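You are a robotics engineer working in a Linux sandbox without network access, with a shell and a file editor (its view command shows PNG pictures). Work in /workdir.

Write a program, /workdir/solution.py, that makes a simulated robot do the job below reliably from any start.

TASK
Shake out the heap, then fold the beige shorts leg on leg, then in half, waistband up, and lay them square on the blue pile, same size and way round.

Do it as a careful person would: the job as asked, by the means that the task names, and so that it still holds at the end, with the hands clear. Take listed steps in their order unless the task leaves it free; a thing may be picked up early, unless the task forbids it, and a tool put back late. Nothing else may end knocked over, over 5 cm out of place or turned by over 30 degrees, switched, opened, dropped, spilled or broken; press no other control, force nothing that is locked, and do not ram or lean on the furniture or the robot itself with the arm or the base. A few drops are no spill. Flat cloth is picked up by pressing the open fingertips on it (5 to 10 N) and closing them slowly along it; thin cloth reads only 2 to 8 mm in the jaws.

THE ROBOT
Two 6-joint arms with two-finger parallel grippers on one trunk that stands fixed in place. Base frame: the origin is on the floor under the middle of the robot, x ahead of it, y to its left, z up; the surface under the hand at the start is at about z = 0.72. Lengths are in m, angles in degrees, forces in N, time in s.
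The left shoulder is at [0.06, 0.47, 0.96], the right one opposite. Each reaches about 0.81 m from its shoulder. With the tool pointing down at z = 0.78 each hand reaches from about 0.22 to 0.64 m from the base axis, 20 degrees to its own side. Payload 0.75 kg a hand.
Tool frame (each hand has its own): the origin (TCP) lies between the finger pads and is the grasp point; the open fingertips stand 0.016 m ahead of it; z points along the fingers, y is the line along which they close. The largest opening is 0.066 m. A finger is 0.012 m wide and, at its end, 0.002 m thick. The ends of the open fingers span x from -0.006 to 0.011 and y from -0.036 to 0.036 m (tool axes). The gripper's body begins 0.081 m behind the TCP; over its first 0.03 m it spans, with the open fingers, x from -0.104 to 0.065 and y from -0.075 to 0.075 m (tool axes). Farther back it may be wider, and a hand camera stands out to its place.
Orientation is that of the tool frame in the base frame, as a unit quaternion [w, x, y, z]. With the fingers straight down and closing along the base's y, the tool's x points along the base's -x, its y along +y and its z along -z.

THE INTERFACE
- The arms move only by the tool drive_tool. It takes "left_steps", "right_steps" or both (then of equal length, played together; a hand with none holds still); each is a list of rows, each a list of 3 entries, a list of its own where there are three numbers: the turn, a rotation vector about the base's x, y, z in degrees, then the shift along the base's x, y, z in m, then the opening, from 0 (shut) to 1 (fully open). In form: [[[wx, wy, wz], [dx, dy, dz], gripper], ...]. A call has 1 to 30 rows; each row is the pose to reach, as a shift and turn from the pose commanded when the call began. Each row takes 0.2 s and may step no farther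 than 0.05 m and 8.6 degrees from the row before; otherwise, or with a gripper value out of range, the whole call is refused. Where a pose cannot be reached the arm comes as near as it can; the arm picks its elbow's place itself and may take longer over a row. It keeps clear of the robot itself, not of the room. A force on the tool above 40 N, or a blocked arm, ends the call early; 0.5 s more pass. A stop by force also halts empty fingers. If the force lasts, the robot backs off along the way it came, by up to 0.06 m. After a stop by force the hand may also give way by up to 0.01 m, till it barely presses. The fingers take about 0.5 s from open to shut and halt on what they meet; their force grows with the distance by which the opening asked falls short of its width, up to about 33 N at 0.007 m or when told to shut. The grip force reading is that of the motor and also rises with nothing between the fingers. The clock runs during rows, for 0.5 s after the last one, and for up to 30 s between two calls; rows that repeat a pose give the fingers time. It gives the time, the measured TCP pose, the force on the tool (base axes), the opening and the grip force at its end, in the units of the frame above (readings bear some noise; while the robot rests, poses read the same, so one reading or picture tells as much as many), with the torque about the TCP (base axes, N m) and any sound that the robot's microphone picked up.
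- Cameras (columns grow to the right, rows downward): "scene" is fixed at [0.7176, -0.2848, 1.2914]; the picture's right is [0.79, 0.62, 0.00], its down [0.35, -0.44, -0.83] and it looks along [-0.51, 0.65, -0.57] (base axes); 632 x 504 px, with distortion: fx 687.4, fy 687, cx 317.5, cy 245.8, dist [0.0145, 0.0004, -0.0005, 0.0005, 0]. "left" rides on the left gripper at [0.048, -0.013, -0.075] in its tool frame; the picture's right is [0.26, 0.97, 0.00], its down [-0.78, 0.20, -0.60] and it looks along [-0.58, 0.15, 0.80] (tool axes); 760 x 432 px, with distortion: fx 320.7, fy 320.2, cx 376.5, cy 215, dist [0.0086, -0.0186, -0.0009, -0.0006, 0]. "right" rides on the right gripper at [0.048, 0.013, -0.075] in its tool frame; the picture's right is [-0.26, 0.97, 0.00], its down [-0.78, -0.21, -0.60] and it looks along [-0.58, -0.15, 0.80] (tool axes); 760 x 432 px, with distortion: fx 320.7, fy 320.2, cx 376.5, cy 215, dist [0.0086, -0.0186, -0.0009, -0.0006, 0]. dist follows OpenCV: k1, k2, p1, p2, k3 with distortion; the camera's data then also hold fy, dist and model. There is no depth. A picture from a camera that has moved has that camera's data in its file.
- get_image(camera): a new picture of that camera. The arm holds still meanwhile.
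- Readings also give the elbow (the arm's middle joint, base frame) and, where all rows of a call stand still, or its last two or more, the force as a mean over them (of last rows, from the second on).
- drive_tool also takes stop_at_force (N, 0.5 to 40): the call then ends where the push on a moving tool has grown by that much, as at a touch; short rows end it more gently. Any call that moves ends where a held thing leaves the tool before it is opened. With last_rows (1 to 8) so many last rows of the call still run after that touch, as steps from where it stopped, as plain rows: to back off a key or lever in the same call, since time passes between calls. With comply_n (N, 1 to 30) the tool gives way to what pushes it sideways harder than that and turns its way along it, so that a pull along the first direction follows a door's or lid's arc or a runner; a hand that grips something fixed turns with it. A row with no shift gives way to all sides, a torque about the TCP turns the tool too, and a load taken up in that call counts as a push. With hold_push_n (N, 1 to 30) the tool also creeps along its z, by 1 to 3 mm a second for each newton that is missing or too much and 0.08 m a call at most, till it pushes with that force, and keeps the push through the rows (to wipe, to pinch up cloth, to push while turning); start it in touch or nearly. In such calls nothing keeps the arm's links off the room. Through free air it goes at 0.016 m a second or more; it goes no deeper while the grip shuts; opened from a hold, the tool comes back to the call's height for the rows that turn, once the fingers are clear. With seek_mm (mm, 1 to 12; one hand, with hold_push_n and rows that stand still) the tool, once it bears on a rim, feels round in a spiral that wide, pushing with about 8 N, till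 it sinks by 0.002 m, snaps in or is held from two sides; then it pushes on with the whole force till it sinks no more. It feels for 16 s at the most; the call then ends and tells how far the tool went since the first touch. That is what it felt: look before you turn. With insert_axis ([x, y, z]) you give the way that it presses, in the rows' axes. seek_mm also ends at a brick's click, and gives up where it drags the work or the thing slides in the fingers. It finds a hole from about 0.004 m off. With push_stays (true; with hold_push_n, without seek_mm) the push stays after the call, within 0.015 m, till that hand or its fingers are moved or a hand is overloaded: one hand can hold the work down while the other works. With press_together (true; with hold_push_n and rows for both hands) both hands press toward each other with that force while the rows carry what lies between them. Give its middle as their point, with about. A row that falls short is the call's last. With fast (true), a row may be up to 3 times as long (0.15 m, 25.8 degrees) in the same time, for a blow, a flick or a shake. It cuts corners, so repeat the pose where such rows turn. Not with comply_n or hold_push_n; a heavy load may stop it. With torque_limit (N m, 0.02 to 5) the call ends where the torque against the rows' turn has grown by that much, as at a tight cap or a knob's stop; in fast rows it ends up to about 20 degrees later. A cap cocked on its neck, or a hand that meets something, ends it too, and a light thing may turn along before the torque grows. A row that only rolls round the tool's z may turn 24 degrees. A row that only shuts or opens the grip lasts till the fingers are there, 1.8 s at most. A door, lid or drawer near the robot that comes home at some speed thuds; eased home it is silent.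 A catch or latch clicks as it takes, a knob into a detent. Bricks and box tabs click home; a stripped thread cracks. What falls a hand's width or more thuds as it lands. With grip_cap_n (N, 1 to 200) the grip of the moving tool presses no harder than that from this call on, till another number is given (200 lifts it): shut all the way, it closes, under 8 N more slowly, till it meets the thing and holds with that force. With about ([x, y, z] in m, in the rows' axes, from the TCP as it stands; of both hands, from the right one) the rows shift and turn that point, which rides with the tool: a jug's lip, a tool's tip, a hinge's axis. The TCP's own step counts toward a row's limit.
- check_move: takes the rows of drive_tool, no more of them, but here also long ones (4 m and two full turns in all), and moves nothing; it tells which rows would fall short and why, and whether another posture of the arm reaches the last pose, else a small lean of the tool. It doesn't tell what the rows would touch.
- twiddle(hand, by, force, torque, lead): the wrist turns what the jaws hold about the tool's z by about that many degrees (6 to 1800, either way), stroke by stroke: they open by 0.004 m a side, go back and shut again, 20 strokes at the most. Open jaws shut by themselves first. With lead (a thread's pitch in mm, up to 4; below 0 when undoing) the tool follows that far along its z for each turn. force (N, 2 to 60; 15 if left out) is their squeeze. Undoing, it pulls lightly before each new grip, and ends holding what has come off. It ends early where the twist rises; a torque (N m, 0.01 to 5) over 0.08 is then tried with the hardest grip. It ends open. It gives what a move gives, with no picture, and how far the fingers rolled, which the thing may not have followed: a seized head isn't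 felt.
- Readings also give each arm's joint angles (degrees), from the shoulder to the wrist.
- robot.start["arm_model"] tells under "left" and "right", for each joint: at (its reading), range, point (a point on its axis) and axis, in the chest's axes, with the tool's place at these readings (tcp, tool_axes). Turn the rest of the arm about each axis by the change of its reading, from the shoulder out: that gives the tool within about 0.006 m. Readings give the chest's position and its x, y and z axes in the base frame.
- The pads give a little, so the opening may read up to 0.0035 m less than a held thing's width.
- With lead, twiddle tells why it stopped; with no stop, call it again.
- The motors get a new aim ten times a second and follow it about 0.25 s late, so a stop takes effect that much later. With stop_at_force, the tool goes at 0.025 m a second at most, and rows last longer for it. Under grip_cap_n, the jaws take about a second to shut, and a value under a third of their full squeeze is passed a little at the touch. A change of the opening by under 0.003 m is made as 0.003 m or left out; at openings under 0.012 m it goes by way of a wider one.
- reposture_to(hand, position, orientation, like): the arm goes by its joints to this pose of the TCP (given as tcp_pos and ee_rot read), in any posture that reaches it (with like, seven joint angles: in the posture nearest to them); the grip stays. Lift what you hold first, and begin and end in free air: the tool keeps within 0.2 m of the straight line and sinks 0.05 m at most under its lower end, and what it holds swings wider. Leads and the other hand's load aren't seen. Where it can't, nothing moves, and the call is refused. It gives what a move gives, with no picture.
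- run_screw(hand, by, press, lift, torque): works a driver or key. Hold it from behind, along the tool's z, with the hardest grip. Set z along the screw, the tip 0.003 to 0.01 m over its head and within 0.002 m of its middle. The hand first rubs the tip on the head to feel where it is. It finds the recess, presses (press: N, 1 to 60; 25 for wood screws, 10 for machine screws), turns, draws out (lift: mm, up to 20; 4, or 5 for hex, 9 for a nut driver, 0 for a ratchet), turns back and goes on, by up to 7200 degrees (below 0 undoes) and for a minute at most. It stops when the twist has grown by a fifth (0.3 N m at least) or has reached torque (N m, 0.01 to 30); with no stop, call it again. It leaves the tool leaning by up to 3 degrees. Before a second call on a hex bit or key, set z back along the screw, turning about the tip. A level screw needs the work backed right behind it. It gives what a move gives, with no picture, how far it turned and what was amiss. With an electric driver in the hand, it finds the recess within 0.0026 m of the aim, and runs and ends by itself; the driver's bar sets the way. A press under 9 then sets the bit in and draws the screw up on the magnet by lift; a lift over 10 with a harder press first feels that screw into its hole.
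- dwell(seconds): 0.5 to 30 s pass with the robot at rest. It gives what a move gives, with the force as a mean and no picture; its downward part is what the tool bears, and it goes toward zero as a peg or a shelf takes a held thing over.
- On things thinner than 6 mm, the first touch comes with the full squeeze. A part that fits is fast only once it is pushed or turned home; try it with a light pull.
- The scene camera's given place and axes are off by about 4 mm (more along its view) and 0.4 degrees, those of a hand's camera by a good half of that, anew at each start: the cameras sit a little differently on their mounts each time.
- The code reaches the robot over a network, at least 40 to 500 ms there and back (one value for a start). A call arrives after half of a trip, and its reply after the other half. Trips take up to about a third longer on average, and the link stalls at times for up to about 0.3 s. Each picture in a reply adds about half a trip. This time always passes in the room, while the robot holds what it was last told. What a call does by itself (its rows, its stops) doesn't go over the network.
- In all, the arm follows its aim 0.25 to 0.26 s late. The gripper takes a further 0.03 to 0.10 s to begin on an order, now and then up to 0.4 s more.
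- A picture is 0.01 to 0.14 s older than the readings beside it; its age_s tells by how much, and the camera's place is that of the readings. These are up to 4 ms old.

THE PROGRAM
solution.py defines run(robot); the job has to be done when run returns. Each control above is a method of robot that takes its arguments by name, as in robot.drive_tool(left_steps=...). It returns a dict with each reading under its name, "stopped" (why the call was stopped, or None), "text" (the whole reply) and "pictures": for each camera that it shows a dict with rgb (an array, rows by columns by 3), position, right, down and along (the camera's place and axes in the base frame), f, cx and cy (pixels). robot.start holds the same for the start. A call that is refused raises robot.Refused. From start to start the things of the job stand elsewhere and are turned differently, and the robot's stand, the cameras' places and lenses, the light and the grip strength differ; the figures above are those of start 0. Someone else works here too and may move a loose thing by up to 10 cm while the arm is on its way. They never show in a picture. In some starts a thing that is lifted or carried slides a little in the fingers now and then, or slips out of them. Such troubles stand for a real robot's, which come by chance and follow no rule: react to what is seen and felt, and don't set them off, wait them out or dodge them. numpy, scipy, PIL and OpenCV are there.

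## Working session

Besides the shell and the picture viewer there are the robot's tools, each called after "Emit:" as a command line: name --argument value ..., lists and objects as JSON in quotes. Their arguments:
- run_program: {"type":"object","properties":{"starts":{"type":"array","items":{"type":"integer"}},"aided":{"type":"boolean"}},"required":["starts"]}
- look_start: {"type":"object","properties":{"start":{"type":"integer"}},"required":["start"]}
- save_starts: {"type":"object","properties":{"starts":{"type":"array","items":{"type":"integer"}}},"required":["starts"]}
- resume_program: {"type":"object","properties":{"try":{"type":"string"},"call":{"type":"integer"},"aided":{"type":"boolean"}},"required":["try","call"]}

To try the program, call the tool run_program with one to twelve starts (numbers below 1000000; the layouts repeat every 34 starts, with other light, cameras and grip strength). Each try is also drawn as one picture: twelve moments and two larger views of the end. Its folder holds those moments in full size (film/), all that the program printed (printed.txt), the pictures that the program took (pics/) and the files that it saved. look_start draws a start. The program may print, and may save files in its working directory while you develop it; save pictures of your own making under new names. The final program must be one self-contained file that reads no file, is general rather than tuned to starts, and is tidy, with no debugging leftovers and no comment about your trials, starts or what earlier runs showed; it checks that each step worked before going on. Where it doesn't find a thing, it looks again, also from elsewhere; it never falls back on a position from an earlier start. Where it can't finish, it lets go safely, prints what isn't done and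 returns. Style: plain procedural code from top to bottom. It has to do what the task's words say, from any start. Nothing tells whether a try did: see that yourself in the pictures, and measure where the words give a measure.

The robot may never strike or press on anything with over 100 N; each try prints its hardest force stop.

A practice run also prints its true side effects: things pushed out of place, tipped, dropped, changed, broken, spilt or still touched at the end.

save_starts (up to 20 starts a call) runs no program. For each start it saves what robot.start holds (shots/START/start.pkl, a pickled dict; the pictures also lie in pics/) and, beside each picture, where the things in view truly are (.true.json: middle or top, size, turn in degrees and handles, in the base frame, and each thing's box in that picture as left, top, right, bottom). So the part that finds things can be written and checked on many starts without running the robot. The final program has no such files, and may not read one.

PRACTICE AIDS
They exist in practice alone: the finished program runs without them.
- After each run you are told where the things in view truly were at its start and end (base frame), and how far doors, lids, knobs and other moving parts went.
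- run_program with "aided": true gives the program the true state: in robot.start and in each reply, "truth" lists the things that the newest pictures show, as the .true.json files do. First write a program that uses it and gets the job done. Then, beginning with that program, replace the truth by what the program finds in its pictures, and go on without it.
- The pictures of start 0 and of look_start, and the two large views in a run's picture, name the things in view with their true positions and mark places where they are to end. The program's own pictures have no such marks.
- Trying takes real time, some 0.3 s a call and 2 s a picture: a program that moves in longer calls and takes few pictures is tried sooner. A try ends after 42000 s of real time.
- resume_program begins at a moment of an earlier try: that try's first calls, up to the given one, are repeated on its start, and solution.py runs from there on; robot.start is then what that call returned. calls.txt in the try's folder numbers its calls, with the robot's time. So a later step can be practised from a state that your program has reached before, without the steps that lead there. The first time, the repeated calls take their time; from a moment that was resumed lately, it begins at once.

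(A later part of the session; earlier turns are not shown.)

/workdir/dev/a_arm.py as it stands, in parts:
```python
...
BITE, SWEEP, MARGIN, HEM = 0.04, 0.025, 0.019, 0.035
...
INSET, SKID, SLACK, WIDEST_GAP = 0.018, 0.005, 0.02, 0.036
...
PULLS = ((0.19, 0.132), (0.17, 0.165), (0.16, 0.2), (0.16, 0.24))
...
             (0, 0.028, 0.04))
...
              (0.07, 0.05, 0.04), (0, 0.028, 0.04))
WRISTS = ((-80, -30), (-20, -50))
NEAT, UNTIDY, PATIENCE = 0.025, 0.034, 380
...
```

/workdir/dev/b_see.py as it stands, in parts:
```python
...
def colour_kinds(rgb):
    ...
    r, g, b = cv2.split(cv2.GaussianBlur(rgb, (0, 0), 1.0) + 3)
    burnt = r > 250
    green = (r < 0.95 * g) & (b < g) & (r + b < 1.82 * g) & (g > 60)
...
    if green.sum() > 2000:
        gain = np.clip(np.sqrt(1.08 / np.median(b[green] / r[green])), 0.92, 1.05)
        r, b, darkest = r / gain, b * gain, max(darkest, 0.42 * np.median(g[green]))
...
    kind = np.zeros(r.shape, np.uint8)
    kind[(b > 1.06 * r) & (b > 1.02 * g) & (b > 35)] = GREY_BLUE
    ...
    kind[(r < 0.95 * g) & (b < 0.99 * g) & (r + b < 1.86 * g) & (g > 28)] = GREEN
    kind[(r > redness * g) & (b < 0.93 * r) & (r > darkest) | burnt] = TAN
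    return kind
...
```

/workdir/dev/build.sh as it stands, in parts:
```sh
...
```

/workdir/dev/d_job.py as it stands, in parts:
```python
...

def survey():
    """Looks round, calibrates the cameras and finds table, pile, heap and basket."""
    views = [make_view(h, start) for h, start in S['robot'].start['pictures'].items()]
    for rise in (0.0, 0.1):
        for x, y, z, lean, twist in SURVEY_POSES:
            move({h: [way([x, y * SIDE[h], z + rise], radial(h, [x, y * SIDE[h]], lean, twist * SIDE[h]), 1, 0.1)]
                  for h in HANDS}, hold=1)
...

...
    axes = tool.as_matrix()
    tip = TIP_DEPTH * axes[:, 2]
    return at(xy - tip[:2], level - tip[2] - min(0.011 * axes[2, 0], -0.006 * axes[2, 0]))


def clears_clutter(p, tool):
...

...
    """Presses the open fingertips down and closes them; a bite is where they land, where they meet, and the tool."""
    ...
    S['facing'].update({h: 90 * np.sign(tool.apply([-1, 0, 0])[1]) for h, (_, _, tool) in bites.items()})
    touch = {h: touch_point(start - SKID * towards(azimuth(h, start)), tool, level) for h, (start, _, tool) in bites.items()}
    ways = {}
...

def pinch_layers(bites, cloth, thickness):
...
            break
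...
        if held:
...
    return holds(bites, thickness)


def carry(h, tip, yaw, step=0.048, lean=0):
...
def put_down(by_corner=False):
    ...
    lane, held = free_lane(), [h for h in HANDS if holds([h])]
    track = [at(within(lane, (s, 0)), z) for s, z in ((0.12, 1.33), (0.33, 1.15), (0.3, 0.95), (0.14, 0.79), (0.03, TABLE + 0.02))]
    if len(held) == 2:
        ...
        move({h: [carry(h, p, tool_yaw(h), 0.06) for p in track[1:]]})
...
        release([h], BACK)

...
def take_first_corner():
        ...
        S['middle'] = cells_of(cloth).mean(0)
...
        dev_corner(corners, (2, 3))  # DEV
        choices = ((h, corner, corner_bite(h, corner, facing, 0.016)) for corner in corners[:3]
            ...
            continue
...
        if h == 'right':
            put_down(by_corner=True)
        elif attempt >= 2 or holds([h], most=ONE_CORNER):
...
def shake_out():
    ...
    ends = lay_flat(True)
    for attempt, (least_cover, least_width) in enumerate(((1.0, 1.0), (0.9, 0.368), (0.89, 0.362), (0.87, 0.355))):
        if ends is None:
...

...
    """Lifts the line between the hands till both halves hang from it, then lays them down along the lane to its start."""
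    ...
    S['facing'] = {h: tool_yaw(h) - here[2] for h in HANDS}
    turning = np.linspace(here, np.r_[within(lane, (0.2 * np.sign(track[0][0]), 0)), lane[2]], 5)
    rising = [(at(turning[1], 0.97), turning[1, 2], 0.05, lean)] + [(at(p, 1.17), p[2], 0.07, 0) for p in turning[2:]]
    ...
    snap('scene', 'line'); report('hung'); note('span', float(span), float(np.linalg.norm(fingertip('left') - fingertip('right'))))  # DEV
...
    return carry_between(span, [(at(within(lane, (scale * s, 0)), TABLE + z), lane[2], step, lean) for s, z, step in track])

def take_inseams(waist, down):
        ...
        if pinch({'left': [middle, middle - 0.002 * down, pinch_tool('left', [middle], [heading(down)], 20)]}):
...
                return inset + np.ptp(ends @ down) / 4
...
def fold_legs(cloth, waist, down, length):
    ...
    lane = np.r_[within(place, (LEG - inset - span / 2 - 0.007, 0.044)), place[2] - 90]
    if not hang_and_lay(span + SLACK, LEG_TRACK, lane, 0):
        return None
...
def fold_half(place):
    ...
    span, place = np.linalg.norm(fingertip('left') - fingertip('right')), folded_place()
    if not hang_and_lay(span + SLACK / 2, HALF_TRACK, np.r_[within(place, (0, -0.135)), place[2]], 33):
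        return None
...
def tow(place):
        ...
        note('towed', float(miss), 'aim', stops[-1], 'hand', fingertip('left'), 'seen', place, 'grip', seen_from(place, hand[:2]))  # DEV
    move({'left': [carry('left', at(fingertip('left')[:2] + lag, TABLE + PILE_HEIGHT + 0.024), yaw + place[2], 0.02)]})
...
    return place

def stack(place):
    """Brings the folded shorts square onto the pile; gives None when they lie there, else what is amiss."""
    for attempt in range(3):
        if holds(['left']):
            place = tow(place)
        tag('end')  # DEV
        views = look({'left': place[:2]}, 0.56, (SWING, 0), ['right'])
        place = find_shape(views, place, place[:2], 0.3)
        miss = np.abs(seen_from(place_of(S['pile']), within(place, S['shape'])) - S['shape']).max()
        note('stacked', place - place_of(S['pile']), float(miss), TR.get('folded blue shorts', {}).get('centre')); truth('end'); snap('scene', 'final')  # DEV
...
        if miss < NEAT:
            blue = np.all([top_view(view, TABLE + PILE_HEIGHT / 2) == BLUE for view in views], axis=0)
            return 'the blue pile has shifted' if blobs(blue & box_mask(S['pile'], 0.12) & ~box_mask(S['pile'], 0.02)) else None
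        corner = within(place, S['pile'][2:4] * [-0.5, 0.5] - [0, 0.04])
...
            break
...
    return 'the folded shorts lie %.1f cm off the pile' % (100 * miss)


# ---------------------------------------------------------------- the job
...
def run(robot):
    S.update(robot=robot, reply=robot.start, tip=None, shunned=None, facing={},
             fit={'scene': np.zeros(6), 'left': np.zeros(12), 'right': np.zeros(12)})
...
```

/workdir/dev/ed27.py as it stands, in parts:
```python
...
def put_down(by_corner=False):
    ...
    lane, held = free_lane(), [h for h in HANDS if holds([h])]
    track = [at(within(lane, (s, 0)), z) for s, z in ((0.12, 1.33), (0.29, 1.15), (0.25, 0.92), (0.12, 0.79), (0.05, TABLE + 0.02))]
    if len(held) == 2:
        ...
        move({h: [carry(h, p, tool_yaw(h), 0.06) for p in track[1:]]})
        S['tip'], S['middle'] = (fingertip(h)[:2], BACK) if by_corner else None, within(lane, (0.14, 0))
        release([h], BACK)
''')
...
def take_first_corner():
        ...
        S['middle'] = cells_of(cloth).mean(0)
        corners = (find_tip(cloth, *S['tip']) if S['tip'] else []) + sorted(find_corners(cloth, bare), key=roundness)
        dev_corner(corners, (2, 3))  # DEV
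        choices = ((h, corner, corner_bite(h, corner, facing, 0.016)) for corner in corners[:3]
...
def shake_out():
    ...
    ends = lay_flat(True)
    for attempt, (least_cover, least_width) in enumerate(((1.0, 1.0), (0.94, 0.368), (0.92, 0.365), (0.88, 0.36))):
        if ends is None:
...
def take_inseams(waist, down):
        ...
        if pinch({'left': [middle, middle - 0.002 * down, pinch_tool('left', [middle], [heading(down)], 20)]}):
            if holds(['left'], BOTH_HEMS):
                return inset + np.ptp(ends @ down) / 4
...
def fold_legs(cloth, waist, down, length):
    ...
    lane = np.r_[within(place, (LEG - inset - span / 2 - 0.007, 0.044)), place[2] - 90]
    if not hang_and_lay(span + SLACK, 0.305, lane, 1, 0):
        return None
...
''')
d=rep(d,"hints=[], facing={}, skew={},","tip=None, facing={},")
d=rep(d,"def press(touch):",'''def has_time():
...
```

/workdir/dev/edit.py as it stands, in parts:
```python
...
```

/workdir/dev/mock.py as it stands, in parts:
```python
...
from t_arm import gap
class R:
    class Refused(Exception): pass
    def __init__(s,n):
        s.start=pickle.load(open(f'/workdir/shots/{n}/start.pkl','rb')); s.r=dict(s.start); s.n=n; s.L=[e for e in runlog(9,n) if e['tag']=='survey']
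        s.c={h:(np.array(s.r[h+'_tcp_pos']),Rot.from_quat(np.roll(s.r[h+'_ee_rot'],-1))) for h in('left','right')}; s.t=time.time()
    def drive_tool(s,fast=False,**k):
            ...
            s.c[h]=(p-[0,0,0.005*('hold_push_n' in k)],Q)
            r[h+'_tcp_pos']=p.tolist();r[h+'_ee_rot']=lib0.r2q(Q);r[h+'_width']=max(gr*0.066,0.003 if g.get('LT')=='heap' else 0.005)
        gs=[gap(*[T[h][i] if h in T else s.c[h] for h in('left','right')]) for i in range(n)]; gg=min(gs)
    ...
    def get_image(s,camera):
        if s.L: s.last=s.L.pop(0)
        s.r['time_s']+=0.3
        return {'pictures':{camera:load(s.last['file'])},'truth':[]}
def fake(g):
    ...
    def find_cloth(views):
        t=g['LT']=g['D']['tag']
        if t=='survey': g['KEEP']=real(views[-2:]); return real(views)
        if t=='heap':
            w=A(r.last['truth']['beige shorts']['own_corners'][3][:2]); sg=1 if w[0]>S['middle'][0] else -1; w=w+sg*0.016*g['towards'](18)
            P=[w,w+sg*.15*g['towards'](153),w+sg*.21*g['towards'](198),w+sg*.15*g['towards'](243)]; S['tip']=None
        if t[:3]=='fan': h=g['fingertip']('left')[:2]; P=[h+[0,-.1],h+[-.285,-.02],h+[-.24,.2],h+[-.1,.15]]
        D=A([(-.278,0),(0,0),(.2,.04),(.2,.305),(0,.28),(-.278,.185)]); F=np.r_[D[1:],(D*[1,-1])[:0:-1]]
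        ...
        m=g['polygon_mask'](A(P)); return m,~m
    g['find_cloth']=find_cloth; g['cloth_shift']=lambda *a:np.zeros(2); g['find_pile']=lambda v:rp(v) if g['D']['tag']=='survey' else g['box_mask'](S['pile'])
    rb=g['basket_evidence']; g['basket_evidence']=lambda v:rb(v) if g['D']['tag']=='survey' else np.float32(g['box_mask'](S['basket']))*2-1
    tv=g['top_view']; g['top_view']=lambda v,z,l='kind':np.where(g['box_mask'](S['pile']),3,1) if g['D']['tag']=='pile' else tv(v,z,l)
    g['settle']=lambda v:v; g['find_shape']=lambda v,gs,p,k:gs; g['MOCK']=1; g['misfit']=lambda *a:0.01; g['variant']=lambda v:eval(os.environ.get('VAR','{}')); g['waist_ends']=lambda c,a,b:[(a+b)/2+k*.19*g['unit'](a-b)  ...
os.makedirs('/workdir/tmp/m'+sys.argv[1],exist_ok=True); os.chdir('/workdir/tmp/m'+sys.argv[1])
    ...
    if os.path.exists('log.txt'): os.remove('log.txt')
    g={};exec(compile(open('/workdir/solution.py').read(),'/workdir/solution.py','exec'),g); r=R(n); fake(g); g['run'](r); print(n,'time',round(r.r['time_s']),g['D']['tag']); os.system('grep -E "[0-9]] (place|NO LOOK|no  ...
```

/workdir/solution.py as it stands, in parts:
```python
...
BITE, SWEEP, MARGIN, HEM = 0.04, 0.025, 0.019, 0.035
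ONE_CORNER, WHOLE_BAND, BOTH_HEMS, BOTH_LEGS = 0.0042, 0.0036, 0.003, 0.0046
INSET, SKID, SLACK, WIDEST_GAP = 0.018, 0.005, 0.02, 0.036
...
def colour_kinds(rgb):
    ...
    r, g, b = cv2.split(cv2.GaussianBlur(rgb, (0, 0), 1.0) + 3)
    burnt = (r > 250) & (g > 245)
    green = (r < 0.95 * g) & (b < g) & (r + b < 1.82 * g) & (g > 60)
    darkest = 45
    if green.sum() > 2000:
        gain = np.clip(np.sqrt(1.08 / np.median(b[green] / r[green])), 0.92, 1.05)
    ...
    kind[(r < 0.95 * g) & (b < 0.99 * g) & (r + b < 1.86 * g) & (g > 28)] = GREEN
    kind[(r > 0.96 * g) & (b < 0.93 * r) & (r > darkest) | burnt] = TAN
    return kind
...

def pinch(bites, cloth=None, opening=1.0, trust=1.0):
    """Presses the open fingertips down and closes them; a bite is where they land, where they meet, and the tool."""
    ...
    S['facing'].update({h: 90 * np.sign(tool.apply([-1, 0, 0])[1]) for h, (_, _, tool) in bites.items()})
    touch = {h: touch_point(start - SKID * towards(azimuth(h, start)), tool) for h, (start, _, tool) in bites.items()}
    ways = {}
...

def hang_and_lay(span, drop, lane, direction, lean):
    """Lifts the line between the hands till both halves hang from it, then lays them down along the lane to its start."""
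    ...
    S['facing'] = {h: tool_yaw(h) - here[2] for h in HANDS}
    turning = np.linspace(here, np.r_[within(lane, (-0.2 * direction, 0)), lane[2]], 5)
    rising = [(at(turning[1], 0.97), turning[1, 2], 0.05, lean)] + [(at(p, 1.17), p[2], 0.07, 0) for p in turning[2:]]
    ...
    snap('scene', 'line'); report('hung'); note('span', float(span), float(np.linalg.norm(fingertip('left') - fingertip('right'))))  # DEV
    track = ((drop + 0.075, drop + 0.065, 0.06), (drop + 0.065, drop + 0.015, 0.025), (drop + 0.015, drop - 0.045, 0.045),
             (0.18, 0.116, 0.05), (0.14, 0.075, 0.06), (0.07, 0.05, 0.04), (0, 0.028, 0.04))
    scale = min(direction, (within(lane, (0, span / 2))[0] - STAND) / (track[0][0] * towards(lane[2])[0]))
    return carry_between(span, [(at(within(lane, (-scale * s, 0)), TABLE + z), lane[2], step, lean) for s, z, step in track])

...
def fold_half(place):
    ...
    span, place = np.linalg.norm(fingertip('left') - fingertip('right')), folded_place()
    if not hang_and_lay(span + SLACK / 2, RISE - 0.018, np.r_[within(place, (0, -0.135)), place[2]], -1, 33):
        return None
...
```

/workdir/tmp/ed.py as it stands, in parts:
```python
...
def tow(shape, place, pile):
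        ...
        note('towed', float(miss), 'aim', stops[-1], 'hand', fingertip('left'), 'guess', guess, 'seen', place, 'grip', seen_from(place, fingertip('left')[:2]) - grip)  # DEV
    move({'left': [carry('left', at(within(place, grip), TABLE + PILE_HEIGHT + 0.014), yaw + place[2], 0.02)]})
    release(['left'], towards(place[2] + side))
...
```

View /workdir/tmp/a.png

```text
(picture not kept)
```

```bash
cd /workdir/dev; cat > ed28.py <<'E'
from edit import *
a,b,c,d=(open(n+'_027.py').read() for n in('a_arm','b_see','c_find','d_job'))
# colour
b=rep(b,"burnt = (r > 250) & (g > 245)","burnt = r > 250")
b=rep(b,"    darkest = 45\n","    darkest, redness = 45, 0.96\n")
b=rep(b,"0.42 * np.median(g[green]))\n","0.42 * np.median(g[green]))\n        redness = np.clip(1.2 * np.median(r[green] / g[green]), 0.96, 1.02)\n")
b=rep(b,"kind[(r > 0.96 * g) &","kind[(r > redness * g) &")
# constants
a=rep(a,"ONE_CORNER, WHOLE_BAND, BOTH_HEMS, BOTH_LEGS = 0.0042, 0.0036, 0.003, 0.0046","ONE_CORNER, WHOLE_BAND, BOTH_HEMS, BOTH_LEGS, BULKY = 0.0042, 0.0036, 0.003, 0.0046, 0.01")
a=rep(a,"WRISTS =","""LEG_TRACK = ((-0.355, 0.34, 0.06), (-0.35, 0.29, 0.025), (-0.235, 0.195, 0.075), (-0.14, 0.085, 0.075), (-0.07, 0.05, 0.04),
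             (0, 0.028, 0.04))
HALF_TRACK = ((0.335, 0.325, 0.06), (0.325, 0.275, 0.025), (0.275, 0.215, 0.045), (0.18, 0.116, 0.05), (0.14, 0.075, 0.06),
              (0.07, 0.05, 0.04), (0, 0.028, 0.04))
WRISTS =""")
# level of the touch
d=swap(d,'touch_point','''
def touch_point(xy, tool, level=TABLE):
    """Where the TCP is when the fingertips touch this level at xy."""
    axes = tool.as_matrix()
    tip = TIP_DEPTH * axes[:, 2]
    return at(xy - tip[:2], level - tip[2] - min(0.011 * axes[2, 0], -0.006 * axes[2, 0]))
''')
d=rep(d,"def pinch(bites, cloth=None, opening=1.0, trust=1.0):","def pinch(bites, cloth=None, opening=1.0, trust=1.0, level=TABLE):")
d=rep(d,"touch_point(start - SKID * towards(azimuth(h, start)), tool) for","touch_point(start - SKID * towards(azimuth(h, start)), tool, level) for")
# lay tracks
d=rep(d,"def hang_and_lay(span, drop, lane, direction, lean):","def hang_and_lay(span, track, lane, lean):")
d=rep(d,"within(lane, (-0.2 * direction, 0))","within(lane, (0.2 * np.sign(track[0][0]), 0))")
d=rep(d,"""    track = ((drop + 0.075, drop + 0.065, 0.06), (drop + 0.065, drop + 0.015, 0.025), (drop + 0.015, drop - 0.045, 0.045),
             (0.18, 0.116, 0.05), (0.14, 0.075, 0.06), (0.07, 0.05, 0.04), (0, 0.028, 0.04))
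    scale = min(direction, (within(lane, (0, span / 2))[0] - STAND) / (track[0][0] * towards(lane[2])[0]))
    return carry_between(span, [(at(within(lane, (-scale * s, 0)), TABLE + z)""","""    scale = min(1, (within(lane, (0, span / 2))[0] - STAND) / max(-track[0][0] * towards(lane[2])[0], CELL))
    return carry_between(span, [(at(within(lane, (scale * s, 0)), TABLE + z)""")
d=rep(d,"hang_and_lay(span + SLACK, 0.305, lane, 1, 0)","hang_and_lay(span + SLACK, LEG_TRACK, lane, 0)")
d=rep(d,"hang_and_lay(span + SLACK / 2, RISE - 0.018, np.r_[within(place, (0, -0.135)), place[2]], -1, 33)","hang_and_lay(span + SLACK / 2, HALF_TRACK, np.r_[within(place, (0, -0.135)), place[2]], 33)")
# flat acceptance
d=rep(d,"((1.0, 1.0), (0.94, 0.368), (0.92, 0.365), (0.88, 0.36))","((1.0, 1.0), (0.9, 0.368), (0.89, 0.362), (0.87, 0.355))")
# thick bites
d=swap(d,'pinch_layers','''
def pinch_layers(bites, cloth, thickness):
    """Pinches, and again with a hand whose jaws read too thin or too thick; whether they read thick enough in the end."""
    for attempt, depth in enumerate((0.0, 0.011, 0.022, 0.022)):
        amiss = {h: [point + depth * (not holds([h], BULKY)) * unit(end - start) for point in (start, end)] + [tool]
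                 for h, (start, end, tool) in bites.items() if not holds([h], thickness, BULKY if attempt < 3 else 0.035)}
        if not amiss:
            break
        held = [h for h in amiss if holds([h])]
        if held:
            set_back(held)
        pinch(amiss, cloth if len(amiss) == len(bites) else None)
    return holds(bites, thickness)
''')
d=rep(d,"if holds(['left'], BOTH_HEMS):","if holds(['left'], BOTH_HEMS, BULKY if (x, height) in PULLS[:2] else 0.035):")
# tow
d=rep(d,"""TABLE + PILE_HEIGHT + 0.014), yaw + place[2], 0.02)]})
    release(['left'], towards(place[2] + 165))""","""TABLE + PILE_HEIGHT + 0.024), yaw + place[2], 0.02)]})
    release(['left'], towards(place[2] + 165), 0.004)""")
d=swap(d,'stack','''
def stack(place):
    """Brings the folded shorts square onto the pile; gives None when they lie there, else what is amiss."""
    for attempt in range(3):
        if holds(['left']):
            place = tow(place)
        tag('end')  # DEV
        views = look({'left': place[:2]}, 0.56, (SWING, 0), ['right'])
        place = find_shape(views, place, place[:2], 0.3)
        miss = np.abs(seen_from(place_of(S['pile']), within(place, S['shape'])) - S['shape']).max()
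        note('stacked', place - place_of(S['pile']), float(miss), TR.get('folded blue shorts', {}).get('centre')); truth('end'); snap('scene', 'final')  # DEV
        D['place'] = place  # DEV
        if miss < NEAT:
            blue = np.all([top_view(view, TABLE + PILE_HEIGHT / 2) == BLUE for view in views], axis=0)
            return 'the blue pile has shifted' if blobs(blue & box_mask(S['pile'], 0.12) & ~box_mask(S['pile'], 0.02)) else None
        corner = within(place, S['pile'][2:4] * [-0.5, 0.5] - [0, 0.04])
        if attempt == 2 or tow_path(corner, place)[1] > 0.015:
            break
        level = TABLE + (PILE_HEIGHT + 0.01) * sample(box_mask(S['pile']), corner)
        pinch({'left': edge_bite('left', corner, -towards(place[2]), [place[2] + 90, place[2] - 90])}, level=level)
    return 'the folded shorts lie %.1f cm off the pile' % (100 * miss)
''')
# restarts
d=rep(d,"((0.12, 1.33), (0.29, 1.15), (0.25, 0.92), (0.12, 0.79), (0.05, TABLE + 0.02))]","((0.12, 1.33), (0.33, 1.15), (0.3, 0.95), (0.14, 0.79), (0.03, TABLE + 0.02))]")
d=rep(d,"""        S['tip'], S['middle'] = (fingertip(h)[:2], BACK) if by_corner else None, within(lane, (0.14, 0))
""","""        S['tip'], S['shunned'] = ((fingertip(h)[:2], BACK), None) if by_corner else (None, fingertip(h)[:2])
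        S['middle'] = within(lane, (0.16, 0))
""")
d=rep(d,"""        corners = (find_tip(cloth, *S['tip']) if S['tip'] else []) + sorted(find_corners(cloth, bare), key=roundness)
""","""        corners = [corner for corner in sorted(find_corners(cloth, bare), key=roundness)
                   if S['shunned'] is None or np.linalg.norm(corner['point'] - S['shunned']) > 0.07]
        corners = (find_tip(cloth, *S['tip']) if S['tip'] else []) + corners
""")
d=rep(d,"""        if h == 'right':
            put_down""","""        S['shunned'] = None
        if h == 'right':
            put_down""")
d=rep(d,"tip=None, facing={}","tip=None, shunned=None, facing={}")
for n,s in zip(('a_arm','b_see','c_find','d_job'),(a,b,c,d)): open(n+'.py','w').write(s)
E
python3 ed28.py && echo ok; cat t_col.py | head -20; grep -n "track" /workdir/runs/027_start179/log.txt | head; head -30 /workdir/runs/027_start179/log.txt | cut -c1-170
```

```text
ok
from t_base import *
ims=[]
PAL=np.array([(0,0,0),(0,160,0),(230,180,120),(0,0,255),(120,120,200),(60,60,60)],np.uint8)
for it in sys.argv[1].split(','):
    run,s,tags=it.split(':')
    for e in runlog(int(run),int(s)):
        if e['tag'] in tags.split('+') and e['h']!='scene':
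            S['reply']=e['reply']; v=make_view(e['h'],load(e['file'])); ims+=[lab(np.ascontiguousarray(v['rgb']).copy(),'%s %s %s'%(s,e['tag'],e['h'])),PAL[v['kind']]]
mont(ims,'/workdir/tmp/a.png',4,400)
9:[101|40.2] track [24.0, 24.0] 0.688
[0|0.0] start 2650 {}
[37|11.6] survey 0.184 [0.581, -0.378, 0.291, 0.218, 15.202] [0.455, 0.418, 0.272, 0.306, 9.554] [0.2, -0.0, 0.7, -1.0, -0.4, -1.5] [-0.6, -0.2, 0.4, 1.2, 0.2, 2.3]
[73|28.4] basket [0.817, -0.448, 0.751] [[0.823, -0.448, 0.765], 1.0]
[90|36.8]   TRUTH heap [[0.403, -0.009, 0.721], [0.412, -0.139, 0.721], [0.517, -0.137, 0.726], [0.542, 0.011, 0.722]] neck [0.469, -0.095, 0.721] top 0.835 open 0.18  
[90|36.8]    corner * [0.554, 0.016] 91 round 2.9 runs [0.076, 0.042] span 0.0
[90|36.8]    corner   [0.412, -0.164] 120 round 4.9 runs [0.126, 0.134] span 0.0
[90|36.8]    corner   [0.463, 0.118] 113 round 5.8 runs [0.096, 0.04] span 0.0
[90|36.8]    corner   [0.506, 0.084] 108 round 6.1 runs [0.042, 0.038] span 0.0
[101|40.2] track [24.0, 24.0] 0.688
[123|41.9] low left [0.518, 0.023, 0.761] err [-5, 5, -3] r [0.4, 0.7, 0.5] Fz 5.3 w 47.1 g 0.0
[202|44.2] press left [0.529, 0.016, 0.738] err [5, -2, -5] r [0.5, -1.2, -0.6] Fz 11.6 w 46.9 g 0.1
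[303|46.7] shut left [0.526, 0.015, 0.736] err [6, -2, -3] r [0.5, -1.2, -0.5] Fz 5.3 w 7.7 g 18.6
[362|48.4] lift left [0.521, 0.02, 0.758] err [1, 2, -25] r [-0.7, 0.7, 0.1] Fz -8.6 w 7.3 g 17.8
[589|60.2]   TRUTH heap [[0.409, -0.004, 0.721], [0.439, -0.15, 0.721], [0.542, -0.147, 0.726], [0.56, 0.006, 0.723]] neck [0.487, -0.102, 0.722] top 0.801 open 0.19  
```

```bash
cd /workdir/dev; cat > e24.py <<'E'
DEV_END=505
def variant(v):
    return {'PATIENCE':700}
class DevStop(Exception): pass
_record=record
def record(*a):
    _record(*a)
    if S['reply']['time_s']>DEV_END+40*(D['tag'] in('basket','carry','end','final')) and not globals().get('MOCK'): raise DevStop
_dc=dev_corner
def dev_corner(corners,idx,every=None,held=None):
    r=_dc(corners,idx,every,held)
    if every is None and D.get('restarts'):
        old=D['tag']
        for c in [c for c in corners if 'angle' in c][:3]:
            if D['restarts']>2 or S['reply']['time_s']>DEV_END-60: break
            b=corner_bite('left',c,180,0.016)
            if b[2] is None: continue
            t=touch_point(b[0],b[2]); back=-b[2].apply(UP) if b[2].apply([1,0,0])[2]<0 else UP
            move({'left':[way(t+0.09*back+0.08*UP,b[2],1,0.11,by_joints=True),way(t+0.09*back)]})
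            tag('probe'); picture('left'); LOG[-1]['corner']=c
            move({'left':[way(t+0.09*back+0.1*UP,step=0.1)]})
        tag(old)
    if every is None: LOG[-1]['corners']=corners
    return r
_so=shake_out
def shake_out():
    D['restarts']=D.get('restarts',-1)+1; note('PASS',D['restarts'])
    return _so()
_fs=fold_and_stack
def fold_and_stack():
    r=_fs(); note('RESULT',r)
    if S['reply']['time_s']<DEV_END-130 and 'place' in D:
        place=D['place']; corner=within(place,S['pile'][2:4]*[-0.5,0.5]-[0,0.04])
        tag('forced')
        ok=pinch({'left':edge_bite('left',corner,-towards(place[2]),[place[2]+90,place[2]-90])},level=TABLE+(PILE_HEIGHT+0.01)*sample(box_mask(S['pile']),corner))
        note('FORCED',ok)
        if ok:
            move({'left':[way(S['left'][0]+0.15*UP),carry('left',at(S['left'][0][:2],1.15),tool_yaw('left'),0.07)]})
            put_down(); r=_fs(); note('RESULT',r)
    return r
_run=run
def run(robot):
    try: _run(robot)
    except DevStop: print('dev stop')
E
./build.sh e24
python3 - <<'E'
import re
s=open('/workdir/dev/mock.py').read()
s=s.replace("""s.start=pickle.load(open(f'/workdir/shots/{n}/start.pkl','rb')); s.r=dict(s.start); s.n=n; s.L=[e for e in runlog(9,n) if e['tag']=='survey']""",
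"""s.start=pickle.load(open(f'/workdir/shots/{n%34}/start.pkl','rb')); s.r=dict(s.start); s.n=n; s.L=[]; import glob; d=sorted(glob.glob(f'/workdir/runs/02[5-7]_start{n}'))[-1]; s.state=pickle.load(open(d+'/state.pkl','rb')); s.log=pickle.load(open(d+'/log.pkl','rb')); s.txt=open(d+'/log.txt').read()""")
s=s.replace("""        if s.L: s.last=s.L.pop(0)
        s.r['time_s']+=0.3
        return {'pictures':{camera:load(s.last['file'])},'truth':[]}""","""        s.r['time_s']+=0.3
        return {'pictures':{camera:s.start['pictures'][camera]},'truth':[]}""")
s=s.replace("""        if t=='survey': g['KEEP']=real(views[-2:]); return real(views)
""","")
s=s.replace("""w=A(r.last['truth']['beige shorts']['own_corners'][3][:2]); sg""","""w=A(r.W[3][:2]) if not g['D'].get('restarts') else S['middle']+[-.1,-.05]; sg""")
s=s.replace("""; S['tip']=None\n""","""\n""")
s=s.replace("""    g['find_cloth']=find_cloth;""","""    def survey():
        S.update(r.state); S['fit']['left'][:]=0; S['fit']['right'][:]=0
        r.W=[e for e in r.log if e['tag']=='survey'][-1]['truth']['beige shorts']['own_corners']; S['middle']=np.mean(r.W,0)[:2]
        import re; S['basket']=A(eval(re.search(r'survey \\S+ (\\[.*?\\]|None)',r.txt).group(1))); S['clutter']=g['box_mask'](S['basket'],0.008); return True
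    g['survey']=survey
    g['find_cloth']=find_cloth;""")
s=s.replace("""max(gr*0.066,0.003 if g.get('LT')=='heap' else 0.005)""","""max(gr*0.066,(0.003 if g.get('LT')=='heap' else 0.005) if np.random.rand()>=FAULT else np.random.choice([0,0.002,0.012]))""")
s=s.replace("class R:","FAULT=float(os.environ.get('FAULT',0))\nclass R:")
s=s.replace("g={};exec","np.random.seed(n); g={};exec")
s=s.replace("g['variant']=lambda v:eval(os.environ.get('VAR','{}')); ","")
s=s.replace("(place|NO LOOK|no tool)","(place|NO LOOK|no tool|RESULT|FORCED)")
open('/workdir/dev/mock.py','w').write(s)
E
cd /workdir; (timeout 500 python3 dev/mock.py 179 181 2>&1 | tail -30) & (FAULT=0.04 timeout 500 python3 dev/mock.py 188 193 2>&1 | tail -40 > /tmp/m2.txt) ; wait; cat /tmp/m2.txt
```

```text
[1|118.1] no tool {'left': array([0.59, 0.01])}
[1|140.4] place [0.58, 0.08, 103.0]
[2|173.1] place [0.43, 0.235, -15.0]
[3|202.2] RESULT None
[3|213.9] FORCED True
[4|344.9] no tool {'left': array([0.59, 0.01])}
[4|367.2] place [0.58, 0.08, 103.0]
[5|399.9] place [0.43, 0.235, -15.0]
[6|429.0] RESULT None
[1|136.9] place [0.57, 0.1, 103.0]
[2|169.4] place [0.43, 0.31, -25.0]
[2|198.3] RESULT the blue pile has shifted
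[2|209.8] FORCED True
[4|361.8] place [0.57, 0.1, 103.0]
[5|394.3] place [0.43, 0.31, -25.0]
[5|423.2] RESULT the blue pile has shifted
179 t 121.1 gap1 gap (0.114, 'motor', 'motor') row 2 / 12 end 0.159 [array([ 0.5 , -0.03,  1.01]), array([ 0.17, -0.01,  0.9 ])]
179 t 347.9 gap1 gap (0.114, 'motor', 'motor') row 2 / 12 end 0.159 [array([ 0.5 , -0.04,  1.01]), array([ 0.17, -0.01,  0.9 ])]
179 time 449 basket
Not done: the blue pile has shifted.
181 time 444 basket
[1|135.7] place [0.58, 0.1, 103.0]
[2|168.2] place [0.49, 0.325, -45.0]
[2|197.3] RESULT None
[3|209.0] FORCED True
[4|361.0] place [0.58, 0.1, 103.0]
[5|393.5] place [0.49, 0.325, -45.0]
[5|422.6] RESULT None
[1|135.3] place [0.57, 0.11, 103.0]
[2|167.8] place [0.505, 0.34, -45.0]
[2|196.9] RESULT None
[2|208.6] FORCED True
[4|476.5] place [0.57, 0.11, 103.0]
[5|509.0] place [0.505, 0.34, -45.0]
[6|538.1] RESULT None
188 time 443 basket
193 time 558 basket
```

```bash
cd /workdir; (FAULT=0.15 timeout 550 python3 dev/mock.py 179 181 185 189 2>&1 | grep -v -E " place |gap|RESULT|FORCED" | tail -30 > /tmp/m1.txt) & (FAULT=0.09 timeout 550 python3 dev/mock.py 194 195 198 200 202 203 2>&1 | grep -v -E " place |gap|FORCED"| tail -40 > /tmp/m2.txt) ; wait; cat /tmp/m1.txt /tmp/m2.txt
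cat > /tmp/col.py <<'E'
import sys,pickle,numpy as np
o={};n={}
exec(open('/workdir/dev/a_arm_027.py').read()+open('/workdir/dev/b_see_027.py').read(),o)
exec(open('/workdir/dev/a_arm.py').read()+open('/workdir/dev/b_see.py').read(),n)
r=[]
for s in range(36):
    st=pickle.load(open(f'/workdir/shots/{s}/start.pkl','rb'))
    for h,p in st['pictures'].items():
        x=np.asarray(p['rgb'],np.float32); a,b=o['colour_kinds'](x),n['colour_kinds'](x)
        r.append((round(((a==2)&(b!=2)).mean()*100,1),round(((a!=2)&(b==2)).mean()*100,1),s,h))
print(sorted(r)[-5:],sorted(r,key=lambda a:a[1])[-5:])
E
python3 /tmp/col.py
```

```text
[0|118.1] no tool {'left': array([0.59, 0.01])}
179 time 624 basket
Not done: the shorts could not be folded neatly, and they are not on the pile.
181 time 729 basket
185 time 745 basket
189 time 579 basket
[6|734.6] RESULT None
[2|209.1] RESULT None
[6|627.5] RESULT None
[3|269.0] RESULT None
[4|404.0] no tool {'left': array([0.59, 0.  ])}
[6|487.7] RESULT None
[6|681.6] RESULT None
[2|196.9] RESULT None
[5|502.7] RESULT None
[4|480.6] RESULT None
194 time 756 basket
195 time 648 basket
198 time 508 basket
200 time 702 basket
202 time 523 basket
203 time 501 basket
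[(np.float64(0.1), np.float64(0.9), 8, 'left'), (np.float64(0.2), np.float64(0.0), 2, 'left'), (np.float64(0.2), np.float64(0.0), 13, 'left'), (np.float64(0.2), np.float64(0.0), 16, 'left'), (np.float64(0.5), np.float64(0.0), 13, 'right')] [(np.float64(0.0), np.float64(0.0), 35, 'scene'), (np.float64(0.0), np.float64(0.0), 35, 'right'), (np.float64(0.0), np.float64(0.0), 35, 'left'), (np.float64(0.1), np.float64(0.5), 15, 'right'), (np.float64(0.1), np.float64(0.9), 8, 'left')]
```

Emit:
run_program --starts '[204,205,206,207,209,210,211,217,221,224,226,233]' --aided true

```text
start 204: the program ran to its end; ended at 519 s after 246 calls; force stops 0; side effects: shorts is still touched; picture: runs/028_start204/film.png
truly, at the start (base frame, m): beige shorts middle [0.449, 0.131, 0.753], its own corners (two of the hem, then the upper outer ends) [[0.403, 0.141, 0.721], [0.412, 0.011, 0.721], [0.517, 0.013, 0.726], [0.542, 0.161, 0.722]], the middle of its top edge [0.469, 0.055, 0.721], 18% lying open; folded blue shorts middle [0.417, 0.54, 0.752], turned -75.0 degrees; folded blue shorts middle [0.42, 0.548, 0.736], turned -77.0 degrees; pile board middle [0.419, 0.547, 0.724], turned -76.0 degrees
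truly, at the end (base frame, m): beige shorts middle [0.351, 0.031, 1.136], its own corners (two of the hem, then the upper outer ends) [[0.361, -0.12, 0.851], [0.279, 0.179, 1.095], [0.243, 0.022, 1.182], [0.361, -0.147, 1.297]], the middle of its top edge [0.317, -0.053, 1.141], 18% lying open
dev stop

start 205: the program ran to its end; ended at 513 s after 293 calls; force stops 5, the hardest at 58 N; side effects: shorts is still touched; picture: runs/028_start205/film.png
truly, at the start (base frame, m): beige shorts middle [0.411, 0.089, 0.753], its own corners (two of the hem, then the upper outer ends) [[0.457, 0.079, 0.721], [0.448, 0.209, 0.721], [0.343, 0.207, 0.726], [0.318, 0.059, 0.722]], the middle of its top edge [0.391, 0.165, 0.721], 18% lying open
truly, at the end (base frame, m): beige shorts middle [0.341, 0.052, 1.093], its own corners (two of the hem, then the upper outer ends) [[0.318, 0.088, 0.862], [0.403, -0.047, 0.808], [0.38, -0.032, 1.283], [0.349, 0.141, 1.306]], the middle of its top edge [0.361, 0.163, 1.281], 15% lying open
dev stop

start 206: the program ran to its end; ended at 521 s after 281 calls; force stops 4, the hardest at 50 N; side effects: none; picture: runs/028_start206/film.png
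truly, at the start (base frame, m): beige shorts middle [0.461, -0.061, 0.753], its own corners (two of the hem, then the upper outer ends) [[0.507, -0.071, 0.721], [0.498, 0.059, 0.721], [0.393, 0.057, 0.726], [0.368, -0.091, 0.722]], the middle of its top edge [0.441, 0.015, 0.721], 18% lying open; work basket middle [0.628, -0.385, 0.765], turned -24.0 degrees; folded blue shorts middle [0.447, 0.386, 0.752], turned -108.0 degrees; pile board middle [0.453, 0.39, 0.724], turned -109.0 degrees; folded blue shorts middle [0.455, 0.39, 0.736], turned -111.0 degrees
truly, at the end (base frame, m): beige shorts middle [0.439, 0.407, 0.77], its own corners (two of the hem, then the upper outer ends) [[0.458, 0.245, 0.769], [0.444, 0.25, 0.761], [0.547, 0.301, 0.789], [0.569, 0.313, 0.762]], the middle of its top edge [0.626, 0.44, 0.763], 30% lying open; folded blue shorts middle [0.43, 0.411, 0.752], turned -101.0 degrees; folded blue shorts middle [0.458, 0.392, 0.736], turned -111.0 degrees; pile board middle [0.455, 0.391, 0.724], turned -109.0 degrees; work basket middle [0.616, -0.378, 0.765], turned -24.0 degrees

start 207: the program ran to its end; ended at 517 s after 236 calls; force stops 2, the hardest at 49 N; side effects: none; picture: runs/028_start207/film.png
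truly, at the start (base frame, m): beige shorts middle [0.449, -0.019, 0.753], its own corners (two of the hem, then the upper outer ends) [[0.403, -0.009, 0.721], [0.412, -0.139, 0.721], [0.517, -0.137, 0.726], [0.542, 0.011, 0.722]], the middle of its top edge [0.469, -0.095, 0.721], 18% lying open; folded blue shorts middle [0.458, 0.425, 0.752], turned -75.0 degrees
truly, at the end (base frame, m): beige shorts middle [0.483, 0.027, 0.742], its own corners (two of the hem, then the upper outer ends) [[0.56, 0.01, 0.721], [0.352, 0.132, 0.725], [0.606, -0.098, 0.727], [0.31, 0.019, 0.741]], the middle of its top edge [0.462, -0.072, 0.749], 28% lying open
dev stop

start 209: the program ran to its end; ended at 509 s after 286 calls; force stops 4, the hardest at 44 N; side effects: none; picture: runs/028_start209/film.png
truly, at the start (base frame, m): beige shorts middle [0.449, -0.019, 0.753], its own corners (two of the hem, then the upper outer ends) [[0.403, -0.009, 0.721], [0.412, -0.138, 0.721], [0.517, -0.137, 0.726], [0.542, 0.011, 0.722]], the middle of its top edge [0.469, -0.095, 0.721], 18% lying open; folded blue shorts middle [0.441, 0.371, 0.752], turned -110.0 degrees; pile board middle [0.447, 0.375, 0.724], turned -111.0 degrees; folded blue shorts middle [0.449, 0.375, 0.736], turned -112.0 degrees; work basket middle [0.616, -0.398, 0.765], turned -3.0 degrees
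truly, at the end (base frame, m): beige shorts middle [0.519, 0.032, 0.727], its own corners (two of the hem, then the upper outer ends) [[0.77, -0.227, 0.74], [0.729, 0.297, 0.722], [0.283, 0.204, 0.747], [0.3, -0.155, 0.722]], the middle of its top edge [0.293, 0.035, 0.724], 89% lying open; pile board middle [0.447, 0.375, 0.724], turned -111.0 degrees; folded blue shorts middle [0.441, 0.371, 0.752], turned -110.0 degrees; folded blue shorts middle [0.448, 0.375, 0.736], turned -112.0 degrees
dev stop

start 210: the program ran to its end; ended at 520 s after 279 calls; force stops 0; side effects: none; picture: runs/028_start210/film.png
truly, at the start (base frame, m): beige shorts middle [0.411, 0.189, 0.753], its own corners (two of the hem, then the upper outer ends) [[0.457, 0.179, 0.721], [0.448, 0.309, 0.721], [0.343, 0.307, 0.726], [0.318, 0.159, 0.722]], the middle of its top edge [0.391, 0.265, 0.721], 18% lying open; work basket middle [0.573, -0.131, 0.765], turned -9.0 degrees
truly, at the end (base frame, m): beige shorts middle [0.482, 0.047, 0.732], its own corners (two of the hem, then the upper outer ends) [[0.742, 0.065, 0.722], [0.726, 0.141, 0.732], [0.279, 0.048, 0.737], [0.301, -0.015, 0.721]], the middle of its top edge [0.24, 0.151, 0.721], 50% lying open
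dev stop

start 211: the program ran to its end; ended at 508 s after 266 calls; force stops 9, the hardest at 51 N; side effects: none; picture: runs/028_start211/film.png
truly, at the start (base frame, m): beige shorts middle [0.449, 0.181, 0.753], its own corners (two of the hem, then the upper outer ends) [[0.403, 0.191, 0.721], [0.412, 0.061, 0.721], [0.517, 0.063, 0.726], [0.542, 0.211, 0.722]], the middle of its top edge [0.469, 0.105, 0.721], 18% lying open; folded blue shorts middle [0.384, 0.602, 0.752], turned -78.0 degrees; folded blue shorts middle [0.388, 0.609, 0.736], turned -80.0 degrees; pile board middle [0.387, 0.608, 0.724], turned -79.0 degrees; work basket middle [0.63, -0.234, 0.765], turned -3.0 degrees
truly, at the end (base frame, m): beige shorts middle [0.494, 0.079, 0.743], its own corners (two of the hem, then the upper outer ends) [[0.551, -0.013, 0.726], [0.502, 0.034, 0.721], [0.474, 0.172, 0.74], [0.344, 0.089, 0.721]], the middle of its top edge [0.402, 0.05, 0.724], 28% lying open
dev stop

start 217: the program ran to its end; ended at 515 s after 295 calls; force stops 0; side effects: shorts is still touched; picture: runs/028_start217/film.png
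truly, at the start (base frame, m): beige shorts middle [0.511, 0.089, 0.753], its own corners (two of the hem, then the upper outer ends) [[0.557, 0.079, 0.721], [0.548, 0.209, 0.721], [0.443, 0.207, 0.726], [0.418, 0.059, 0.722]], the middle of its top edge [0.491, 0.165, 0.721], 18% lying open
truly, at the end (base frame, m): beige shorts middle [0.481, 0.077, 0.753], its own corners (two of the hem, then the upper outer ends) [[0.361, 0.183, 0.731], [0.438, 0.285, 0.732], [0.527, -0.042, 0.721], [0.552, 0.023, 0.746]], the middle of its top edge [0.491, 0.061, 0.723], 26% lying open
dev stop

start 221: the program ran to its end; ended at 534 s after 315 calls; force stops 5, the hardest at 64 N; side effects: none; picture: runs/028_start221/film.png
truly, at the start (base frame, m): beige shorts middle [0.461, -0.061, 0.753], its own corners (two of the hem, then the upper outer ends) [[0.507, -0.071, 0.721], [0.498, 0.059, 0.721], [0.393, 0.057, 0.726], [0.368, -0.091, 0.722]], the middle of its top edge [0.441, 0.015, 0.721], 18% lying open; work basket middle [0.663, -0.387, 0.765], turned 24.0 degrees; folded blue shorts middle [0.387, 0.389, 0.752], turned -101.0 degrees
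truly, at the end (base frame, m): beige shorts middle [0.372, 0.412, 0.771], its own corners (two of the hem, then the upper outer ends) [[0.417, 0.237, 0.773], [0.385, 0.233, 0.76], [0.493, 0.329, 0.789], [0.512, 0.354, 0.777]], the middle of its top edge [0.541, 0.493, 0.781], 31% lying open; folded blue shorts middle [0.39, 0.391, 0.752], turned -101.0 degrees; folded blue shorts middle [0.395, 0.395, 0.736], turned -104.0 degrees; pile board middle [0.393, 0.394, 0.724], turned -102.0 degrees

start 224: the program ran to its end; ended at 511 s after 288 calls; force stops 2, the hardest at 45 N; side effects: none; picture: runs/028_start224/film.png
truly, at the start (base frame, m): beige shorts middle [0.449, 0.181, 0.753], its own corners (two of the hem, then the upper outer ends) [[0.403, 0.191, 0.721], [0.412, 0.061, 0.721], [0.517, 0.063, 0.726], [0.542, 0.211, 0.722]], the middle of its top edge [0.469, 0.105, 0.721], 18% lying open; work basket middle [0.646, -0.186, 0.765], turned 12.0 degrees; folded blue shorts middle [0.433, 0.578, 0.752], turned -85.0 degrees; folded blue shorts middle [0.438, 0.585, 0.736], turned -88.0 degrees; pile board middle [0.436, 0.584, 0.724], turned -87.0 degrees
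truly, at the end (base frame, m): beige shorts middle [0.543, 0.073, 0.749], its own corners (two of the hem, then the upper outer ends) [[0.575, 0.162, 0.723], [0.517, 0.138, 0.733], [0.381, 0.073, 0.724], [0.479, 0.011, 0.751]], the middle of its top edge [0.441, 0.03, 0.723], 25% lying open
dev stop

start 226: the program ran to its end; ended at 508 s after 286 calls; force stops 4, the hardest at 67 N; side effects: none; picture: runs/028_start226/film.png
truly, at the start (base frame, m): beige shorts middle [0.461, -0.06, 0.753], its own corners (two of the hem, then the upper outer ends) [[0.507, -0.071, 0.721], [0.498, 0.059, 0.721], [0.393, 0.058, 0.726], [0.368, -0.091, 0.722]], the middle of its top edge [0.441, 0.015, 0.721], 18% lying open; work basket middle [0.595, -0.395, 0.765], turned -7.0 degrees; folded blue shorts middle [0.437, 0.405, 0.752], turned -76.0 degrees
truly, at the end (base frame, m): beige shorts middle [0.462, -0.008, 0.73], its own corners (two of the hem, then the upper outer ends) [[0.705, 0.036, 0.748], [0.418, 0.142, 0.729], [0.356, -0.274, 0.738], [0.669, -0.105, 0.722]], the middle of its top edge [0.512, -0.19, 0.722], 58% lying open
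dev stop

start 233: the program ran to its end; ended at 521 s after 281 calls; force stops 1, the hardest at 61 N; side effects: shorts is still touched; picture: runs/028_start233/film.png
truly, at the start (base frame, m): beige shorts middle [0.449, 0.181, 0.753], its own corners (two of the hem, then the upper outer ends) [[0.403, 0.191, 0.721], [0.412, 0.061, 0.721], [0.517, 0.063, 0.726], [0.542, 0.211, 0.722]], the middle of its top edge [0.469, 0.105, 0.721], 18% lying open; work basket middle [0.556, -0.197, 0.765], turned 5.0 degrees; folded blue shorts middle [0.457, 0.618, 0.752], turned -70.0 degrees; folded blue shorts middle [0.46, 0.626, 0.736], turned -73.0 degrees; pile board middle [0.459, 0.625, 0.724], turned -71.0 degrees
truly, at the end (base frame, m): beige shorts middle [0.305, 0.109, 1.16], its own corners (two of the hem, then the upper outer ends) [[0.325, -0.094, 1.292], [0.291, -0.039, 1.21], [0.296, 0.258, 1.222], [0.352, 0.209, 1.055]], the middle of its top edge [0.299, 0.245, 1.211], 20% lying open
dev stop
```

```bash
cd /workdir/runs; for d in 028_*; do echo "== $d"; grep -E "] (PASS|RESULT|FORCED|stacked|flat|misfit|folded|VISION|no tool|REFUSED|NO LOOK)|left the tool" $d/log.txt | cut -d'|' -f2- | sed -E 's/STOPPED stopped in row [0-9]+ \((.)[a-z]+ hand\).*/slip \1/; s/flat \[[^]]*\] \[[^]]*\]/flat/; s/folded \[[^]]*\] grip \[[^]]*\]/folded/; s/VISION WRONG.*/WRONG/; s/(stacked \[[^]]*\] [0-9.]+).*/\1/; s/no tool.*/notool/; s/\.[0-9]\]/]/' | tr '\n' ';' ; echo; done
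```

```text
== 028_start204
35] PASS 0;134] flat 0.369 0.924;166] flat 0.375 0.959;224] misfit 0.014;259] folded 0.018;289] stacked [0.003, -0.004, 1.498] 0.009;289] RESULT None;302] FORCED True;318] PASS 1;325] WRONG;354] WRONG;455] PASS 2;460] WRONG;465] WRONG;
== 028_start205
24] PASS 0;89] flat 0.37 0.958;114] flat 0.377 0.919;158] misfit 0.01;185] folded 0.028;207] stacked [-0.002, -0.003, 0.177] 0.003;207] RESULT None;221] FORCED True;235] PASS 1;240] WRONG;322] PASS 2;329] WRONG;383] WRONG;419] flat 0.472 0.819;436] flat 0.467 0.809;459] PASS 3;465] WRONG;492] WRONG;
== 028_start206
29] PASS 0;96] flat 0.369 0.952;124] flat 0.378 0.964;172] misfit 0.016;217] folded 0.02;241] stacked [-0.002, -0.005, 1.24] 0.008;241] RESULT None;258] FORCED True;273] PASS 1;349] flat 0.377 0.906;377] flat 0.383 0.974;425] misfit 0.015;471] folded 0.024;496] stacked [-0.007, -0.004, -0.434] 0.007;496] RESULT None;
== 028_start207
34] PASS 0;122] flat 0.379 0.968;155] flat 0.383 0.97;174] notool;215] misfit 0.014;250] folded 0.017;282] stacked [0.007, -0.002, 2.976] 0.014;282] RESULT None;296] FORCED True;312] PASS 1;319] WRONG;402] flat 0.437 0.799;429] flat 0.44 0.791;445] PASS 2;455] WRONG;
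== 028_start209
24] PASS 0;114] flat 0.375 0.965;140] flat 0.372 0.959;155] notool;188] misfit 0.034;188] PASS 1;289] flat 0.394 0.611;314] flat 0.417 0.637;327] PASS 2;357] WRONG;403] slip l;414] PASS 3;478] flat 0.367 0.968;504] flat 0.38 0.971;
== 028_start210
40] PASS 0;121] PASS 1;126] WRONG;142] slip l;157] WRONG;244] PASS 2;248] WRONG;335] PASS 3;339] WRONG;415] PASS 4;419] WRONG;439] WRONG;449] slip l;461] WRONG;486] WRONG;
== 028_start211
30] PASS 0;122] flat 0.359 0.887;151] flat 0.377 0.893;184] flat 0.376 0.915;233] misfit 0.011;264] folded 0.023;291] stacked [-0.002, -0.008, -0.749] 0.009;291] RESULT None;307] FORCED True;323] PASS 1;329] WRONG;395] WRONG;429] flat 0.41 0.729;452] flat 0.419 0.7;479] PASS 2;485] WRONG;
== 028_start217
26] PASS 0;89] flat 0.372 0.961;115] flat 0.376 0.966;165] misfit 0.01;195] folded 0.016;217] stacked [0.003, 0.0, 0.018] 0.003;217] RESULT None;228] FORCED True;242] PASS 1;248] WRONG;322] PASS 2;327] WRONG;346] WRONG;378] WRONG;460] PASS 3;465] WRONG;
== 028_start221
23] PASS 0;95] flat 0.363 0.951;122] flat 0.381 0.966;172] misfit 0.012;214] folded 0.013;235] stacked [-0.013, 0.003, -5.159] 0.028;235] RESULT the folded shorts lie 2.8 cm off the pile;251] FORCED True;265] PASS 1;270] WRONG;283] slip l;393] flat 0.356 0.961;418] flat 0.382 0.961;463] misfit 0.019;491] folded 0.016;513] stacked [-0.008, -0.005, 0.319] 0.007;513] RESULT None;
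== 028_start224
27] PASS 0;141] flat 0.349 0.901;167] flat 0.375 0.942;214] misfit 0.018;226] slip l;244] folded 0.023;267] stacked [-0.006, -0.008, -0.742] 0.009;267] RESULT None;279] FORCED True;293] PASS 1;299] WRONG;382] PASS 2;386] WRONG;422] WRONG;430] slip r;455] flat 0.381 0.755;482] flat 0.408 0.792;506] PASS 3;
== 028_start226
27] PASS 0;92] flat 0.364 0.956;118] flat 0.377 0.965;133] notool;170] misfit 0.016;211] folded 0.018;233] stacked [-0.004, -0.007, -2.036] 0.011;233] RESULT None;249] FORCED True;262] PASS 1;268] WRONG;373] WRONG;405] flat 0.367 0.53;428] flat 0.359 0.52;442] PASS 2;450] WRONG;475] WRONG;
== 028_start233
31] PASS 0;122] flat 0.35 0.847;149] flat 0.369 0.894;177] flat 0.37 0.967;226] misfit 0.022;273] folded 0.021;299] stacked [-0.009, -0.008, -4.37] 0.023;299] RESULT None;312] FORCED True;327] PASS 1;333] WRONG;376] WRONG;409] flat 0.343 0.645;438] flat 0.357 0.672;463] PASS 2;468] WRONG;497] WRONG;
```

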